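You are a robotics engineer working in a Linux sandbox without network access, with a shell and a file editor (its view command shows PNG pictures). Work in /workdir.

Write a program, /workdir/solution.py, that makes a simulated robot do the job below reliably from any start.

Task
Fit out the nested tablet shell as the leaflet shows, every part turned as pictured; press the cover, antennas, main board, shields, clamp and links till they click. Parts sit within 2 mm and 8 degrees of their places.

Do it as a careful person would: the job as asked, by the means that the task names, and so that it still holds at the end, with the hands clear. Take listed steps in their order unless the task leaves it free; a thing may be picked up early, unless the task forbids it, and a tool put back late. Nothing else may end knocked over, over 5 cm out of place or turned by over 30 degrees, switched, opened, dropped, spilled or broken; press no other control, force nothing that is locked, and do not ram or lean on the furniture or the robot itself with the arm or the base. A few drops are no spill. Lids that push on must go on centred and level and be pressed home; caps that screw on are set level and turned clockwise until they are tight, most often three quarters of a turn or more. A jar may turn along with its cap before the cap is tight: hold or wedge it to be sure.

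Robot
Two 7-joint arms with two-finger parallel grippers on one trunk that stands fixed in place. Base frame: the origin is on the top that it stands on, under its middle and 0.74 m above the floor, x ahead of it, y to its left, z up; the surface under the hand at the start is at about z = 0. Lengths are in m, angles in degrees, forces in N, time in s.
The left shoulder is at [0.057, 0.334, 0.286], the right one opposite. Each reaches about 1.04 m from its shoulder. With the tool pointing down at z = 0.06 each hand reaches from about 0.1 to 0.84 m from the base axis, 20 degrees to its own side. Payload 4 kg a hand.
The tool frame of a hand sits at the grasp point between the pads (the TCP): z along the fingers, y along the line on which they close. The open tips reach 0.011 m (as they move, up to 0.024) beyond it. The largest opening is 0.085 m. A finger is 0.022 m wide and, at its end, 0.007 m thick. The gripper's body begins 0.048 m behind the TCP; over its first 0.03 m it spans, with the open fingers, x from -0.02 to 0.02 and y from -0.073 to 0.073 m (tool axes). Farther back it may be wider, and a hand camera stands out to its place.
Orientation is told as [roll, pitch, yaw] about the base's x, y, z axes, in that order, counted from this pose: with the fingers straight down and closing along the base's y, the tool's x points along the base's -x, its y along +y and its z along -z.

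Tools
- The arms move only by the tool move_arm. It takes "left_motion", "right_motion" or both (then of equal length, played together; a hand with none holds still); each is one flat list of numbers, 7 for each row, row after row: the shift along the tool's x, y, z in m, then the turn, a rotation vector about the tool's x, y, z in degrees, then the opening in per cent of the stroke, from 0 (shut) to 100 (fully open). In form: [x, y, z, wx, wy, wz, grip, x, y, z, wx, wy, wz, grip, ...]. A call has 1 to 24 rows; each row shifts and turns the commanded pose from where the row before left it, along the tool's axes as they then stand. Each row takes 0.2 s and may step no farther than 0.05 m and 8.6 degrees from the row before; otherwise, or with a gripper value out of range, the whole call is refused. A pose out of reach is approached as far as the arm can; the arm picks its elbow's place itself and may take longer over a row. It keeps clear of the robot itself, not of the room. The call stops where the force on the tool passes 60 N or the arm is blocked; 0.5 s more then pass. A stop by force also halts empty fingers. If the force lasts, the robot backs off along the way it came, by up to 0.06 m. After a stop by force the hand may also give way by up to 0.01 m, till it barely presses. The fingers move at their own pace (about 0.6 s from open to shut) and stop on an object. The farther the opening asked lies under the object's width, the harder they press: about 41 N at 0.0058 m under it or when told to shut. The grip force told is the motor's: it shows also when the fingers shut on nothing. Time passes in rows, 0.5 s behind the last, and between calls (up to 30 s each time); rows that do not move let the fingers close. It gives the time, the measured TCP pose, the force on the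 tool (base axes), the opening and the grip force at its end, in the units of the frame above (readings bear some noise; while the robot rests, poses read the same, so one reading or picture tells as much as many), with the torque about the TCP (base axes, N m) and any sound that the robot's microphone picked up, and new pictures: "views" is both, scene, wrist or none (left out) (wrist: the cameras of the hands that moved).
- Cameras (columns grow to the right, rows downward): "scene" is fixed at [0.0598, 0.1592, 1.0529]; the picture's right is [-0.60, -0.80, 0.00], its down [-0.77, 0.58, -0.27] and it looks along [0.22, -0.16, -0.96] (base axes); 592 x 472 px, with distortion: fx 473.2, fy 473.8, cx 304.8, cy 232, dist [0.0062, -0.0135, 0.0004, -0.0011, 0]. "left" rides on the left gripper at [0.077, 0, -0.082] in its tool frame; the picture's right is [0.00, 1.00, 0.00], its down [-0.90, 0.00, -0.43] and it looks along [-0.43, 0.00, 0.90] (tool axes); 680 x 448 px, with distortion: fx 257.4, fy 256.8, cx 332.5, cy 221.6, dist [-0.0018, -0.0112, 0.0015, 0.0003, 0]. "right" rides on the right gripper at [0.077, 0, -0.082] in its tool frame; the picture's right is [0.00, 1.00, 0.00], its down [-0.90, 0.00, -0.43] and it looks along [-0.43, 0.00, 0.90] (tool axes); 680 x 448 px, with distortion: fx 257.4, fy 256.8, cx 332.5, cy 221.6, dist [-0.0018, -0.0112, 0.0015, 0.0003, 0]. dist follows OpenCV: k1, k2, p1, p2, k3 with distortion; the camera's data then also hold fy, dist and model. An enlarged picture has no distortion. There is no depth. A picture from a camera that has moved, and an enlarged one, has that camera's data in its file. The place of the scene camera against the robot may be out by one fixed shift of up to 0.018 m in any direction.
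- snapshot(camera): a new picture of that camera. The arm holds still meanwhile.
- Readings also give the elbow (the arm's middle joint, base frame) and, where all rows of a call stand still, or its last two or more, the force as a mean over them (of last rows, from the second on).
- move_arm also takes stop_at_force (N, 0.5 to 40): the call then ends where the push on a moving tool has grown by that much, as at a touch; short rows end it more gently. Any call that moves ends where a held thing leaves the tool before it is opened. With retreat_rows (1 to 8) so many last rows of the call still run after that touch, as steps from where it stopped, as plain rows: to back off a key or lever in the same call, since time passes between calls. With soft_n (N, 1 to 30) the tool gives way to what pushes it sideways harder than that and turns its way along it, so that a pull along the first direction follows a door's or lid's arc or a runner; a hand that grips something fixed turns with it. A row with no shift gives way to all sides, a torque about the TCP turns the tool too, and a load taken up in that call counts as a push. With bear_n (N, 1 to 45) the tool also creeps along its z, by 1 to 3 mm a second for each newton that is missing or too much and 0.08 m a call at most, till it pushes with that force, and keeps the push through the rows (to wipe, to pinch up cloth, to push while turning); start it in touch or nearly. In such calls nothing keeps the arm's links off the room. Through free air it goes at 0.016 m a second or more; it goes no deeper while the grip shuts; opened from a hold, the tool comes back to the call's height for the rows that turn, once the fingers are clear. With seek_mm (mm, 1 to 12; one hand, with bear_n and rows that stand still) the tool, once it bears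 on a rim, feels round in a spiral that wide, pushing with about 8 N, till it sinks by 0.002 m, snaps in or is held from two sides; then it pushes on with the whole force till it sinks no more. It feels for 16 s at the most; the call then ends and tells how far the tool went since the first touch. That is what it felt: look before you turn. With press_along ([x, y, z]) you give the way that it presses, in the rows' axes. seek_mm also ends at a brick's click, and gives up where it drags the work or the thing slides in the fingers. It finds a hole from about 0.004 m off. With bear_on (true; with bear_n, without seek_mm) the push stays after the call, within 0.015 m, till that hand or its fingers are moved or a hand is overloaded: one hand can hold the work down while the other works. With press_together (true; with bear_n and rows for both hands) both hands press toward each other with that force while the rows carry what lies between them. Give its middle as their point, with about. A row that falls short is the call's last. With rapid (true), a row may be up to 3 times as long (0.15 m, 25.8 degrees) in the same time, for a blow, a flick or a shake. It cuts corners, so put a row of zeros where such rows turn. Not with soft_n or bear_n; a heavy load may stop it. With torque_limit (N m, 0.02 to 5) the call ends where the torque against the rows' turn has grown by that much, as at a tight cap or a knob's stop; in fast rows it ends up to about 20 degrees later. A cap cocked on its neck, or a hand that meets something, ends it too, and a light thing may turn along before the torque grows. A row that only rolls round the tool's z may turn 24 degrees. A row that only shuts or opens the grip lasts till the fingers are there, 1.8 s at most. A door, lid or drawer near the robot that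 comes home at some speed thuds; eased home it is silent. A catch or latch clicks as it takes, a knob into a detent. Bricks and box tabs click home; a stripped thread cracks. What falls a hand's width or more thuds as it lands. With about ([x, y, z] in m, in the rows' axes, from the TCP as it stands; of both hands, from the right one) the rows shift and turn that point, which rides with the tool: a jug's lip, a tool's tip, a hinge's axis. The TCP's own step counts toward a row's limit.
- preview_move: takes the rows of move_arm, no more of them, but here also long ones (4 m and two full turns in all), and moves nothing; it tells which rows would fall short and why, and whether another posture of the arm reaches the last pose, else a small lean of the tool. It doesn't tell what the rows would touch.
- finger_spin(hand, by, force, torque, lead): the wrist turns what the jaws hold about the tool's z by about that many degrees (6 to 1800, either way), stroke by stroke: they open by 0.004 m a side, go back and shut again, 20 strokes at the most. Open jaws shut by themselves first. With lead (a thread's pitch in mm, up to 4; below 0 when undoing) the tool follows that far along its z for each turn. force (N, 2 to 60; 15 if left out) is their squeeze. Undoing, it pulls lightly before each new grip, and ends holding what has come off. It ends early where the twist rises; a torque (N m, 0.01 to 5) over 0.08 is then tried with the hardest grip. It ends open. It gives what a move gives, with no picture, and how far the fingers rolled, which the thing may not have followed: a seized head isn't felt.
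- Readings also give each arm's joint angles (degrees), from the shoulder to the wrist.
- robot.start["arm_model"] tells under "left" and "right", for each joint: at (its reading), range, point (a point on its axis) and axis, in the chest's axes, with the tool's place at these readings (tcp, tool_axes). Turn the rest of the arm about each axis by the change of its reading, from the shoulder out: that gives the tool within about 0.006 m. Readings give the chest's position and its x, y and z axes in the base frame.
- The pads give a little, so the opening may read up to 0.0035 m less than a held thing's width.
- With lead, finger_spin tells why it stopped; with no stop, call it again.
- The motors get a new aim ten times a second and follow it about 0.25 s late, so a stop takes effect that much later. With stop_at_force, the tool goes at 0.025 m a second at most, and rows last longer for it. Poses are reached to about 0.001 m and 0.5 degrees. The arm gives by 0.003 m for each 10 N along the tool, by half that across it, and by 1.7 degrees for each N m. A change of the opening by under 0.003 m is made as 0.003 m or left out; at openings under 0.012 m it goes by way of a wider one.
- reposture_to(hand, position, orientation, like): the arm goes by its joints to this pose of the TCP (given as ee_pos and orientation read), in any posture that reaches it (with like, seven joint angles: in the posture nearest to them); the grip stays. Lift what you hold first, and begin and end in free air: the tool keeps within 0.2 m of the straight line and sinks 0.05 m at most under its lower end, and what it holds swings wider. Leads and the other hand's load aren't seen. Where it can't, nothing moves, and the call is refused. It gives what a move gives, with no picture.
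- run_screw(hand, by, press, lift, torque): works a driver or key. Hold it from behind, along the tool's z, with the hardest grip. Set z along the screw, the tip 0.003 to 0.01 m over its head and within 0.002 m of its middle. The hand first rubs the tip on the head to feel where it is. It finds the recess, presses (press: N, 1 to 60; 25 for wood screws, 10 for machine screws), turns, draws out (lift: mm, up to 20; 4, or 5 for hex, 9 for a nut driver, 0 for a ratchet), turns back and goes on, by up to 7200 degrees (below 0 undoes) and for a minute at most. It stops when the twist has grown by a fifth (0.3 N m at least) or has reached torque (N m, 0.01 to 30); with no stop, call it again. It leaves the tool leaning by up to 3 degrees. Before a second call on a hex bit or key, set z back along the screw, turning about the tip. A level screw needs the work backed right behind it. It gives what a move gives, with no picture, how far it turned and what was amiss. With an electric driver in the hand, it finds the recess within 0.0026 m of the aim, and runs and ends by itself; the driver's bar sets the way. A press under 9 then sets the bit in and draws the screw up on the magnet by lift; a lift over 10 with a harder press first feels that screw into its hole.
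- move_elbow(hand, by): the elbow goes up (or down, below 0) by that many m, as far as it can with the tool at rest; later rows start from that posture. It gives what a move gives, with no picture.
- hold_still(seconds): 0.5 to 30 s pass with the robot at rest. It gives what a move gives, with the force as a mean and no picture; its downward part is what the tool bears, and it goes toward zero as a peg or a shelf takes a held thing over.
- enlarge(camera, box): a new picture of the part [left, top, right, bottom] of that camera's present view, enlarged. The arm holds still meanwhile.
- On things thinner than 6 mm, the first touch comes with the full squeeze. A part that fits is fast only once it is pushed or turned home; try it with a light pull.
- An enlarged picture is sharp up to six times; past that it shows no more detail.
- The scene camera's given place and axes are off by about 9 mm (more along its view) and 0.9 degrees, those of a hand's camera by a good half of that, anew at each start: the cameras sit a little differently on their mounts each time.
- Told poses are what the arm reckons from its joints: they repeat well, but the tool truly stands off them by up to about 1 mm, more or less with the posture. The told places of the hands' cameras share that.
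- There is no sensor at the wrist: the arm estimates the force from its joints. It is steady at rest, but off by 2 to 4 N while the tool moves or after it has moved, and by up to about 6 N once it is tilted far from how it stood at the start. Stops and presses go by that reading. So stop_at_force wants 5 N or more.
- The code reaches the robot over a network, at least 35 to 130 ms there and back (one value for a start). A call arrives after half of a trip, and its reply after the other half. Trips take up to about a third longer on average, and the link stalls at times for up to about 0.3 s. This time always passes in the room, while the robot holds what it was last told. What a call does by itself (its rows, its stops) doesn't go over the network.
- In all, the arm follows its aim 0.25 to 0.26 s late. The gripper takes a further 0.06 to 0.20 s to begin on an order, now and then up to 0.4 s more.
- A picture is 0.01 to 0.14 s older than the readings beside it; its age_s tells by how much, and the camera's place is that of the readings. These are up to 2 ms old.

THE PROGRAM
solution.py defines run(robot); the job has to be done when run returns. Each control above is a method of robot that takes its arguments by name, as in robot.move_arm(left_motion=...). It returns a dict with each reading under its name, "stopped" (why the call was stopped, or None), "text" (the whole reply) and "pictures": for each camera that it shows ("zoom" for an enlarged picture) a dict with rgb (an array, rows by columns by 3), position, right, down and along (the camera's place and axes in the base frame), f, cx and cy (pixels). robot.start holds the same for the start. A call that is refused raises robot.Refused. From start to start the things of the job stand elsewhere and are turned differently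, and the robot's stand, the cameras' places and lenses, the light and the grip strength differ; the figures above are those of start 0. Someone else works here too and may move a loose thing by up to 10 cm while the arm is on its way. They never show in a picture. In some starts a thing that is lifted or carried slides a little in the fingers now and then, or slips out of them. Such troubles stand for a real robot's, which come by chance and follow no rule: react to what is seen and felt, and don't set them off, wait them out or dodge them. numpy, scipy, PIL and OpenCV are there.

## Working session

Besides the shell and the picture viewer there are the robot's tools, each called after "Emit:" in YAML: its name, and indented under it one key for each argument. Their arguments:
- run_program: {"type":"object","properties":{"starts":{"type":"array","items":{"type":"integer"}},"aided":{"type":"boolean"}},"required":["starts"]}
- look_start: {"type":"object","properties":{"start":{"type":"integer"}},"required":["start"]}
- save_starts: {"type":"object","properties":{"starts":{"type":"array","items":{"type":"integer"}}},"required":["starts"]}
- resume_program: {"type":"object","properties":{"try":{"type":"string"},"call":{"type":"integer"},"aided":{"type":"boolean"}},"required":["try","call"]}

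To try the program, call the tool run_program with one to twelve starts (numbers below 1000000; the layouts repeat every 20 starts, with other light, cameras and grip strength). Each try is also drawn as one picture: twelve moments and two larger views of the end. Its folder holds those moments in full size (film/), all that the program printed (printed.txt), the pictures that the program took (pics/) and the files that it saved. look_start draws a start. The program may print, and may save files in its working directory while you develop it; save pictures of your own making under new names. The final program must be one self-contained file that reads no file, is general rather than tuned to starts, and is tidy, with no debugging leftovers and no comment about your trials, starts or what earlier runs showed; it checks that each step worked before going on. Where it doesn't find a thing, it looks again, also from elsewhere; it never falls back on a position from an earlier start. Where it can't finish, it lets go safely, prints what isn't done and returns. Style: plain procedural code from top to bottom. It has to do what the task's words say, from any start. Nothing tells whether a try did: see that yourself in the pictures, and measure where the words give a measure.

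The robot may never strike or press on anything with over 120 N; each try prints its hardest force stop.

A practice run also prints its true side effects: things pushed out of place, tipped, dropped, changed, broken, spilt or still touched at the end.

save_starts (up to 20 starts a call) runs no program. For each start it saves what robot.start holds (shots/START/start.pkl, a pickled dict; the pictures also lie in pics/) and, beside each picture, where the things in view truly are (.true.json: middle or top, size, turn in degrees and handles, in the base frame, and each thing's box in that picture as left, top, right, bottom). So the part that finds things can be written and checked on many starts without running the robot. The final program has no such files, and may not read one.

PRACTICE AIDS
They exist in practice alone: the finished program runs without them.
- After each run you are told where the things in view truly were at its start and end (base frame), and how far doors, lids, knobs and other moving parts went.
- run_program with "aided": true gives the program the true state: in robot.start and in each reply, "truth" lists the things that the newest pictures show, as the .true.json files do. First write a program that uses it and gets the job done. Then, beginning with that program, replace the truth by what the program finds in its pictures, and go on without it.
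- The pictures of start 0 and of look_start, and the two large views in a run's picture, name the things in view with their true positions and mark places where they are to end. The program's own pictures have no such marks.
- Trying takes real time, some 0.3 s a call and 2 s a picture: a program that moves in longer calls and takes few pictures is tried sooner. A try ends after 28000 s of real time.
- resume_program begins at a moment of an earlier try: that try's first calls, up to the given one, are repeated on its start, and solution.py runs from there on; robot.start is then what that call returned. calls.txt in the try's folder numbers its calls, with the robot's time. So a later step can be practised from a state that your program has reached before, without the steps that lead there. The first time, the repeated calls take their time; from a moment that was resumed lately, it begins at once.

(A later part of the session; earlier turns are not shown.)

Emit:
run_program:
  starts: [21,40,42,43,44,45,46,47,48,50]
  aided: true

```text
start 21: the program ran to its end; ended at 2214 s after 1616 calls; force stops 0; side effects: none; picture: runs/031_start21/film.png
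truly, at the start (base frame, m): kitted charging board middle [0.366, -0.322, 0.015], turned 72.0 degrees; vibration motor middle [0.226, -0.143, 0.016], turned -108.0 degrees; headphone jack middle [0.206, -0.203, 0.016], turned 164.0 degrees; volume key block middle [0.227, -0.292, 0.016], turned -22.0 degrees; rear camera middle [0.193, 0.344, 0.016], turned -77.0 degrees; front camera middle [0.182, 0.427, 0.016], turned -91.0 degrees; battery cell middle [0.336, -0.174, 0.015], turned -106.0 degrees; speaker box middle [0.279, -0.128, 0.016], turned -105.0 degrees; battery cell middle [0.296, -0.291, 0.015], turned -110.0 degrees; speaker box middle [0.263, -0.186, 0.016], turned -16.0 degrees; port cover middle [0.241, -0.24, 0.015], turned -111.0 degrees; ribbon clamp middle [0.225, 0.471, 0.016], turned -87.0 degrees; main board middle [0.33, 0.351, 0.015], turned -81.0 degrees; large shield middle [0.35, 0.43, 0.012], turned 7.0 degrees; small shield middle [0.342, 0.497, 0.012], turned -86.0 degrees; antenna middle [0.244, 0.336, 0.016], turned -80.0 degrees
truly, at the end (base frame, m): kitted charging board middle [0.27, -0.023, 0.015], turned 91.0 degrees; vibration motor middle [0.208, 0.032, 0.016], turned -106.0 degrees; headphone jack middle [0.333, 0.032, 0.016], turned -90.0 degrees; volume key block middle [0.227, -0.292, 0.016], turned -22.0 degrees; rear camera middle [0.329, 0.176, 0.017], turned -90.0 degrees; front camera middle [0.211, 0.176, 0.017], turned -90.0 degrees; battery cell middle [0.301, 0.06, 0.016], turned -90.0 degrees; speaker box middle [0.217, -0.011, 0.016], turned -90.0 degrees; battery cell middle [0.239, 0.06, 0.016], turned -90.0 degrees; speaker box middle [0.323, -0.01, 0.016], turned -90.0 degrees; port cover middle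 [0.27, -0.029, 0.018], turned -90.0 degrees; ribbon clamp middle [0.27, 0.117, 0.017], turned -90.0 degrees; main board middle [0.27, 0.153, 0.017], turned -90.0 degrees; large shield middle [0.294, 0.156, 0.019], turned 90.0 degrees; small shield middle [0.248, 0.156, 0.019], turned -90.0 degrees; antenna middle [0.211, 0.142, 0.016], turned -90.0 degrees

start 40: the program ran to its end; ended at 1538 s after 1252 calls; force stops 0; side effects: none; picture: runs/031_start40/film.png
truly, at the start (base frame, m): kitted charging board middle [0.401, -0.368, 0.015], turned 74.0 degrees; vibration motor middle [0.255, -0.193, 0.016], turned -106.0 degrees; headphone jack middle [0.237, -0.254, 0.016], turned 166.0 degrees; volume key block middle [0.261, -0.342, 0.016], turned -20.0 degrees; rear camera middle [0.266, 0.265, 0.016], turned -59.0 degrees; front camera middle [0.231, 0.342, 0.016], turned -73.0 degrees; battery cell middle [0.366, -0.22, 0.015], turned -104.0 degrees; speaker box middle [0.308, -0.177, 0.016], turned -103.0 degrees; battery cell middle [0.33, -0.339, 0.015], turned -108.0 degrees; speaker box middle [0.293, -0.235, 0.016], turned -14.0 degrees; port cover middle [0.273, -0.29, 0.015], turned -109.0 degrees; ribbon clamp middle [0.258, 0.396, 0.016], turned -69.0 degrees; main board middle [0.394, 0.314, 0.015], turned -63.0 degrees; large shield middle [0.39, 0.396, 0.012], turned 25.0 degrees; small shield middle [0.361, 0.457, 0.012], turned -68.0 degrees; antenna middle [0.317, 0.274, 0.016], turned -62.0 degrees
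truly, at the end (base frame, m): kitted charging board middle [0.321, -0.072, 0.015], turned 90.0 degrees; vibration motor middle [0.258, -0.017, 0.016], turned -113.0 degrees; headphone jack middle [0.384, -0.018, 0.016], turned -90.0 degrees; volume key block middle [0.383, 0.047, 0.016], turned -91.0 degrees; rear camera middle [0.379, 0.126, 0.017], turned -91.0 degrees; front camera middle [0.261, 0.127, 0.017], turned -90.0 degrees; battery cell middle [0.352, 0.012, 0.016], turned -90.0 degrees; speaker box middle [0.374, -0.059, 0.016], turned -90.0 degrees; battery cell middle [0.289, 0.011, 0.016], turned -90.0 degrees; speaker box middle [0.268, -0.06, 0.016], turned -90.0 degrees; port cover middle [0.32, -0.078, 0.018], turned -90.0 degrees; ribbon clamp middle [0.32, 0.067, 0.017], turned -90.0 degrees; main board middle [0.32, 0.103, 0.017], turned -90.0 degrees; large shield middle [0.344, 0.106, 0.019], turned 90.0 degrees; small shield middle [0.298, 0.106, 0.019], turned -90.0 degrees; antenna middle [0.379, 0.092, 0.016], turned -90.0 degrees

start 42: the program ran to its end; ended at 1691 s after 1359 calls; force stops 0; side effects: none; picture: runs/031_start42/film.png
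truly, at the start (base frame, m): kitted charging board middle [0.389, -0.379, 0.015], turned 95.0 degrees; vibration motor middle [0.191, -0.266, 0.016], turned -85.0 degrees; headphone jack middle [0.195, -0.33, 0.016], turned -173.0 degrees; volume key block middle [0.248, -0.404, 0.016], turned 1.0 degrees; rear camera middle [0.278, 0.333, 0.016], turned -94.0 degrees; front camera middle [0.293, 0.416, 0.016], turned -108.0 degrees; battery cell middle [0.304, -0.253, 0.015], turned -83.0 degrees; speaker box middle [0.234, -0.233, 0.016], turned -82.0 degrees; battery cell middle [0.312, -0.377, 0.015], turned -87.0 degrees; speaker box middle [0.241, -0.292, 0.016], turned 7.0 degrees; port cover middle [0.242, -0.35, 0.015], turned -88.0 degrees; ribbon clamp middle [0.347, 0.445, 0.016], turned -104.0 degrees; main board middle [0.411, 0.299, 0.015], turned -98.0 degrees; large shield middle [0.454, 0.369, 0.012], turned -10.0 degrees; small shield middle [0.466, 0.436, 0.012], turned -103.0 degrees; antenna middle [0.325, 0.311, 0.016], turned -97.0 degrees
truly, at the end (base frame, m): kitted charging board middle [0.321, -0.072, 0.015], turned 90.0 degrees; vibration motor middle [0.258, -0.018, 0.016], turned -87.0 degrees; headphone jack middle [0.383, -0.018, 0.016], turned -90.0 degrees; volume key block middle [0.383, 0.046, 0.016], turned -89.0 degrees; rear camera middle [0.379, 0.126, 0.017], turned -91.0 degrees; front camera middle [0.261, 0.126, 0.017], turned -90.0 degrees; battery cell middle [0.351, 0.011, 0.016], turned -90.0 degrees; speaker box middle [0.373, -0.06, 0.016], turned -90.0 degrees; battery cell middle [0.289, 0.011, 0.016], turned -90.0 degrees; speaker box middle [0.267, -0.06, 0.016], turned 90.0 degrees; port cover middle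 [0.32, -0.078, 0.018], turned -89.0 degrees; ribbon clamp middle [0.32, 0.067, 0.017], turned -89.0 degrees; main board middle [0.32, 0.103, 0.017], turned -90.0 degrees; large shield middle [0.454, 0.369, 0.012], turned -10.0 degrees; small shield middle [0.298, 0.106, 0.019], turned -90.0 degrees; antenna middle [0.379, 0.092, 0.016], turned -90.0 degrees

start 43: the program ran to its end; ended at 1391 s after 1237 calls; force stops 0; side effects: none; picture: runs/031_start43/film.png
truly, at the start (base frame, m): kitted charging board middle [0.343, -0.611, 0.015], turned 84.0 degrees; vibration motor middle [0.169, -0.465, 0.016], turned -96.0 degrees; headphone jack middle [0.162, -0.529, 0.016], turned 176.0 degrees; volume key block middle [0.201, -0.611, 0.016], turned -10.0 degrees; rear camera middle [0.103, 0.074, 0.016], turned -102.0 degrees; front camera middle [0.129, 0.154, 0.016], turned -116.0 degrees; battery cell middle [0.283, -0.472, 0.015], turned -94.0 degrees; speaker box middle [0.217, -0.44, 0.016], turned -93.0 degrees; battery cell middle [0.268, -0.595, 0.015], turned -98.0 degrees; speaker box middle [0.214, -0.5, 0.016], turned -4.0 degrees; port cover middle [0.204, -0.557, 0.015], turned -99.0 degrees; ribbon clamp middle [0.186, 0.175, 0.016], turned -112.0 degrees; main board middle [0.23, 0.022, 0.015], turned -106.0 degrees; large shield middle [0.282, 0.085, 0.012], turned -18.0 degrees; small shield middle [0.303, 0.15, 0.012], turned -111.0 degrees; antenna middle [0.146, 0.046, 0.016], turned -105.0 degrees
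truly, at the end (base frame, m): kitted charging board middle [0.27, -0.323, 0.015], turned 90.0 degrees; vibration motor middle [0.208, -0.268, 0.016], turned -67.0 degrees; headphone jack middle [0.333, -0.268, 0.016], turned -90.0 degrees; volume key block middle [0.333, -0.204, 0.016], turned -90.0 degrees; rear camera middle [0.329, -0.124, 0.017], turned -90.0 degrees; front camera middle [0.211, -0.124, 0.017], turned -88.0 degrees; battery cell middle [0.239, -0.239, 0.016], turned -90.0 degrees; speaker box middle [0.217, -0.31, 0.016], turned -90.0 degrees; battery cell middle [0.301, -0.239, 0.016], turned -90.0 degrees; speaker box middle [0.323, -0.31, 0.016], turned 90.0 degrees; port cover middle [0.27, -0.328, 0.018], turned -87.0 degrees; ribbon clamp middle [0.27, -0.183, 0.017], turned -90.0 degrees; main board middle [0.27, -0.147, 0.017], turned -90.0 degrees; large shield middle [0.294, -0.144, 0.019], turned -90.0 degrees; small shield middle [0.248, -0.144, 0.019], turned -90.0 degrees; antenna middle [0.211, -0.158, 0.016], turned -90.0 degrees

start 44: the program ran to its end; ended at 1401 s after 1194 calls; force stops 0; side effects: none; picture: runs/031_start44/film.png
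truly, at the start (base frame, m): kitted charging board middle [0.421, -0.283, 0.015], turned 89.0 degrees; vibration motor middle [0.235, -0.152, 0.016], turned -91.0 degrees; headphone jack middle [0.233, -0.216, 0.016], turned -179.0 degrees; volume key block middle [0.279, -0.295, 0.016], turned -5.0 degrees; rear camera middle [0.188, 0.399, 0.016], turned -98.0 degrees; front camera middle [0.208, 0.481, 0.016], turned -112.0 degrees; battery cell middle [0.349, -0.15, 0.015], turned -89.0 degrees; speaker box middle [0.281, -0.123, 0.016], turned -88.0 degrees; battery cell middle [0.345, -0.274, 0.015], turned -93.0 degrees; speaker box middle [0.282, -0.183, 0.016], turned 1.0 degrees; port cover middle [0.277, -0.241, 0.015], turned -94.0 degrees; ribbon clamp middle [0.264, 0.506, 0.016], turned -108.0 degrees; main board middle [0.318, 0.356, 0.015], turned -102.0 degrees; large shield middle [0.366, 0.423, 0.012], turned -14.0 degrees; small shield middle [0.382, 0.489, 0.012], turned -107.0 degrees; antenna middle [0.233, 0.373, 0.016], turned -101.0 degrees
truly, at the end (base frame, m): kitted charging board middle [0.27, 0.027, 0.015], turned 90.0 degrees; vibration motor middle [0.208, 0.082, 0.016], turned -89.0 degrees; headphone jack middle [0.333, 0.082, 0.016], turned -89.0 degrees; volume key block middle [0.333, 0.146, 0.016], turned -90.0 degrees; rear camera middle [0.329, 0.226, 0.017], turned -180.0 degrees; front camera middle [0.211, 0.226, 0.017], turned -90.0 degrees; battery cell middle [0.301, 0.111, 0.016], turned -90.0 degrees; speaker box middle [0.217, 0.04, 0.016], turned -90.0 degrees; battery cell middle [0.239, 0.111, 0.016], turned -90.0 degrees; speaker box middle [0.323, 0.04, 0.016], turned 90.0 degrees; port cover middle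 [0.27, 0.022, 0.018], turned -90.0 degrees; ribbon clamp middle [0.27, 0.167, 0.017], turned -90.0 degrees; main board middle [0.27, 0.203, 0.017], turned -90.0 degrees; large shield middle [0.294, 0.206, 0.019], turned -90.0 degrees; small shield middle [0.248, 0.206, 0.019], turned -90.0 degrees; antenna middle [0.211, 0.192, 0.016], turned -90.0 degrees

start 45: the program ran to its end; ended at 1753 s after 1342 calls; force stops 0; side effects: none; picture: runs/031_start45/film.png
truly, at the start (base frame, m): kitted charging board middle [0.338, -0.37, 0.015], turned 76.0 degrees; vibration motor middle [0.186, -0.2, 0.016], turned -104.0 degrees; headphone jack middle [0.17, -0.262, 0.016], turned 168.0 degrees; volume key block middle [0.197, -0.349, 0.016], turned -18.0 degrees; rear camera middle [0.201, 0.278, 0.016], turned -94.0 degrees; front camera middle [0.215, 0.361, 0.016], turned -108.0 degrees; battery cell middle [0.298, -0.224, 0.015], turned -102.0 degrees; speaker box middle [0.238, -0.182, 0.016], turned -101.0 degrees; battery cell middle [0.266, -0.344, 0.015], turned -106.0 degrees; speaker box middle [0.225, -0.241, 0.016], turned -12.0 degrees; port cover middle [0.208, -0.296, 0.015], turned -107.0 degrees; ribbon clamp middle [0.269, 0.391, 0.016], turned -104.0 degrees; main board middle [0.334, 0.245, 0.015], turned -98.0 degrees; large shield middle [0.377, 0.315, 0.012], turned -10.0 degrees; small shield middle [0.388, 0.382, 0.012], turned -103.0 degrees; antenna middle [0.248, 0.256, 0.016], turned -97.0 degrees
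truly, at the end (base frame, m): kitted charging board middle [0.32, -0.072, 0.015], turned 91.0 degrees; vibration motor middle [0.258, -0.018, 0.016], turned -101.0 degrees; headphone jack middle [0.383, -0.018, 0.016], turned -90.0 degrees; volume key block middle [0.383, 0.046, 0.016], turned -90.0 degrees; rear camera middle [0.379, 0.126, 0.017], turned -90.0 degrees; front camera middle [0.261, 0.126, 0.017], turned 180.0 degrees; battery cell middle [0.288, 0.011, 0.016], turned -90.0 degrees; speaker box middle [0.373, -0.06, 0.016], turned -90.0 degrees; battery cell middle [0.351, 0.011, 0.016], turned -90.0 degrees; speaker box middle [0.267, -0.06, 0.016], turned -90.0 degrees; port cover middle [0.32, -0.078, 0.018], turned -91.0 degrees; ribbon clamp middle [0.32, 0.067, 0.017], turned -90.0 degrees; main board middle [0.32, 0.103, 0.017], turned -90.0 degrees; large shield middle [0.377, 0.315, 0.012], turned -10.0 degrees; small shield middle [0.298, 0.106, 0.019], turned -91.0 degrees; antenna middle [0.261, 0.092, 0.016], turned -90.0 degrees

start 46: the program ran to its end; ended at 871 s after 858 calls; force stops 0; side effects: none; picture: runs/031_start46/film.png
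truly, at the start (base frame, m): kitted charging board middle [0.397, -0.349, 0.015], turned 116.0 degrees; volume key block middle [0.276, -0.424, 0.016], turned 22.0 degrees; rear camera middle [0.229, 0.325, 0.016], turned -99.0 degrees; front camera middle [0.25, 0.406, 0.016], turned -113.0 degrees; battery cell middle [0.272, -0.263, 0.015], turned -62.0 degrees; speaker box middle [0.2, -0.27, 0.016], turned -61.0 degrees; battery cell middle [0.325, -0.375, 0.015], turned -66.0 degrees; speaker box middle [0.228, -0.323, 0.016], turned 28.0 degrees; port cover middle [0.25, -0.376, 0.015], turned -67.0 degrees; ribbon clamp middle [0.306, 0.43, 0.016], turned -109.0 degrees; main board middle [0.358, 0.28, 0.015], turned -103.0 degrees; large shield middle [0.407, 0.346, 0.012], turned -15.0 degrees; small shield middle [0.425, 0.411, 0.012], turned -108.0 degrees; antenna middle [0.273, 0.299, 0.016], turned -102.0 degrees; battery link middle [0.347, 0.366, 0.014], turned -101.0 degrees; antenna middle [0.287, 0.359, 0.016], turned -17.0 degrees
truly, at the end (base frame, m): kitted charging board middle [0.32, -0.072, 0.015], turned 90.0 degrees; vibration motor middle [0.258, -0.018, 0.016], turned -67.0 degrees; headphone jack middle [0.383, -0.018, 0.016], turned -90.0 degrees; volume key block middle [0.383, 0.046, 0.016], turned -90.0 degrees; rear camera middle [0.229, 0.325, 0.016], turned -99.0 degrees; front camera middle [0.261, 0.126, 0.017], turned -90.0 degrees; battery cell middle [0.272, -0.263, 0.015], turned -62.0 degrees; speaker box middle [0.267, -0.06, 0.016], turned -90.0 degrees; battery cell middle [0.325, -0.375, 0.015], turned -66.0 degrees; speaker box middle [0.373, -0.06, 0.016], turned 90.0 degrees; port cover middle [0.32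, -0.078, 0.018], turned -90.0 degrees; ribbon clamp middle [0.306, 0.43, 0.016], turned -109.0 degrees; main board middle [0.358, 0.28, 0.015], turned -103.0 degrees; large shield middle [0.407, 0.346, 0.012], turned -15.0 degrees; small shield middle [0.425, 0.411, 0.012], turned -108.0 degrees; antenna middle [0.273, 0.299, 0.016], turned -102.0 degrees

start 47: the program ran to its end; ended at 1523 s after 1259 calls; force stops 0; side effects: none; picture: runs/031_start47/film.png
truly, at the start (base frame, m): kitted charging board middle [0.41, -0.397, 0.015], turned 72.0 degrees; vibration motor middle [0.271, -0.217, 0.016], turned -108.0 degrees; headphone jack middle [0.25, -0.277, 0.016], turned 164.0 degrees; volume key block middle [0.27, -0.366, 0.016], turned -22.0 degrees; rear camera middle [0.268, 0.304, 0.016], turned -77.0 degrees; front camera middle [0.258, 0.388, 0.016], turned -91.0 degrees; battery cell middle [0.38, -0.248, 0.015], turned -106.0 degrees; speaker box middle [0.324, -0.202, 0.016], turned -105.0 degrees; battery cell middle [0.34, -0.365, 0.015], turned -110.0 degrees; speaker box middle [0.307, -0.26, 0.016], turned -16.0 degrees; port cover middle [0.285, -0.314, 0.015], turned -111.0 degrees; ribbon clamp middle [0.301, 0.431, 0.016], turned -87.0 degrees; main board middle [0.405, 0.311, 0.015], turned -81.0 degrees; large shield middle [0.425, 0.39, 0.012], turned 7.0 degrees; small shield middle [0.417, 0.457, 0.012], turned -86.0 degrees; antenna middle [0.319, 0.296, 0.016], turned -80.0 degrees
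truly, at the end (base frame, m): kitted charging board middle [0.321, -0.073, 0.015], turned 91.0 degrees; vibration motor middle [0.258, -0.018, 0.016], turned -106.0 degrees; headphone jack middle [0.383, -0.018, 0.016], turned -90.0 degrees; volume key block middle [0.383, 0.046, 0.016], turned -90.0 degrees; rear camera middle [0.379, 0.126, 0.017], turned -90.0 degrees; front camera middle [0.262, 0.126, 0.017], turned -90.0 degrees; battery cell middle [0.29, 0.011, 0.016], turned -90.0 degrees; speaker box middle [0.373, -0.06, 0.016], turned -90.0 degrees; battery cell middle [0.352, 0.011, 0.016], turned -90.0 degrees; speaker box middle [0.267, -0.06, 0.016], turned -90.0 degrees; port cover middle [0.32, -0.078, 0.018], turned -90.0 degrees; ribbon clamp middle [0.32, 0.067, 0.017], turned -90.0 degrees; main board middle [0.32, 0.103, 0.017], turned -90.0 degrees; large shield middle [0.344, 0.106, 0.019], turned 90.0 degrees; small shield middle [0.298, 0.106, 0.019], turned -90.0 degrees; antenna middle [0.379, 0.092, 0.016], turned -90.0 degrees

start 48: the program ran to its end; ended at 1506 s after 1301 calls; force stops 0; side effects: none; picture: runs/031_start48/film.png
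truly, at the start (base frame, m): kitted charging board middle [0.307, -0.58, 0.015], turned 121.0 degrees; vibration motor middle [0.08, -0.568, 0.016], turned -59.0 degrees; headphone jack middle [0.112, -0.623, 0.016], turned -147.0 degrees; volume key block middle [0.193, -0.665, 0.016], turned 27.0 degrees; rear camera middle [0.176, -0.015, 0.016], turned -69.0 degrees; front camera middle [0.155, 0.066, 0.016], turned -83.0 degrees; battery cell middle [0.175, -0.505, 0.015], turned -57.0 degrees; speaker box middle [0.104, -0.519, 0.016], turned -56.0 degrees; battery cell middle [0.238, -0.612, 0.015], turned -61.0 degrees; speaker box middle [0.136, -0.569, 0.016], turned 33.0 degrees; port cover middle [0.163, -0.62, 0.015], turned -62.0 degrees; ribbon clamp middle [0.192, 0.115, 0.016], turned -79.0 degrees; main board middle [0.311, 0.009, 0.015], turned -73.0 degrees; large shield middle [0.321, 0.091, 0.012], turned 15.0 degrees; small shield middle [0.304, 0.156, 0.012], turned -78.0 degrees; antenna middle [0.228, -0.016, 0.016], turned -72.0 degrees
truly, at the end (base frame, m): kitted charging board middle [0.271, -0.323, 0.015], turned 91.0 degrees; vibration motor middle [0.208, -0.268, 0.016], turned -59.0 degrees; headphone jack middle [0.333, -0.268, 0.016], turned -90.0 degrees; volume key block middle [0.333, -0.204, 0.016], turned -90.0 degrees; rear camera middle [0.329, -0.124, 0.017], turned -89.0 degrees; front camera middle [0.211, -0.124, 0.017], turned -90.0 degrees; battery cell middle [0.239, -0.239, 0.016], turned -90.0 degrees; speaker box middle [0.217, -0.31, 0.016], turned 90.0 degrees; battery cell middle [0.301, -0.239, 0.016], turned -90.0 degrees; speaker box middle [0.323, -0.31, 0.016], turned 90.0 degrees; port cover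 middle [0.27, -0.329, 0.018], turned -90.0 degrees; ribbon clamp middle [0.27, -0.183, 0.017], turned -90.0 degrees; main board middle [0.27, -0.147, 0.017], turned -90.0 degrees; large shield middle [0.294, -0.144, 0.019], turned 90.0 degrees; small shield middle [0.248, -0.144, 0.019], turned -90.0 degrees; antenna middle [0.211, -0.158, 0.016], turned -90.0 degrees

start 50: the program ran to its end; ended at 2202 s after 1726 calls; force stops 0; side effects: none; picture: runs/031_start50/film.png
truly, at the start (base frame, m): kitted charging board middle [0.364, -0.115, 0.015], turned 116.0 degrees; vibration motor middle [0.139, -0.083, 0.016], turned -64.0 degrees; headphone jack middle [0.166, -0.141, 0.016], turned -152.0 degrees; volume key block middle [0.243, -0.19, 0.016], turned 22.0 degrees; rear camera middle [0.227, 0.442, 0.016], turned -74.0 degrees; front camera middle [0.211, 0.524, 0.016], turned -88.0 degrees; battery cell middle [0.239, -0.029, 0.015], turned -62.0 degrees; speaker box middle [0.167, -0.035, 0.016], turned -61.0 degrees; battery cell middle [0.292, -0.141, 0.015], turned -66.0 degrees; speaker box middle [0.195, -0.088, 0.016], turned 28.0 degrees; port cover middle [0.217, -0.142, 0.015], turned -67.0 degrees; ribbon clamp middle [0.252, 0.57, 0.016], turned -84.0 degrees; main board middle [0.363, 0.457, 0.015], turned -78.0 degrees; large shield middle [0.379, 0.537, 0.012], turned 10.0 degrees; small shield middle [0.367, 0.604, 0.012], turned -83.0 degrees; antenna middle [0.278, 0.437, 0.016], turned -77.0 degrees
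truly, at the end (base frame, m): kitted charging board middle [0.32, 0.128, 0.015], turned 91.0 degrees; vibration motor middle [0.258, 0.182, 0.016], turned -65.0 degrees; headphone jack middle [0.383, 0.182, 0.016], turned -90.0 degrees; volume key block middle [0.385, 0.25, 0.019], turned -90.0 degrees; rear camera middle [0.379, 0.327, 0.017], turned -90.0 degrees; front camera middle [0.261, 0.326, 0.017], turned -90.0 degrees; battery cell middle [0.351, 0.211, 0.016], turned -90.0 degrees; speaker box middle [0.267, 0.14, 0.016], turned -90.0 degrees; battery cell middle [0.289, 0.212, 0.016], turned -90.0 degrees; speaker box middle [0.373, 0.14, 0.016], turned 90.0 degrees; port cover middle [0.32, 0.122, 0.018], turned -90.0 degrees; ribbon clamp middle [0.252, 0.582, 0.01], turned 99.0 degrees; main board middle [0.32, 0.304, 0.017], turned -90.0 degrees; large shield middle [0.344, 0.307, 0.019], turned 90.0 degrees; small shield middle [0.362, 0.604, 0.014], turned -81.0 degrees; antenna middle [0.261, 0.292, 0.016], turned -90.0 degrees
```

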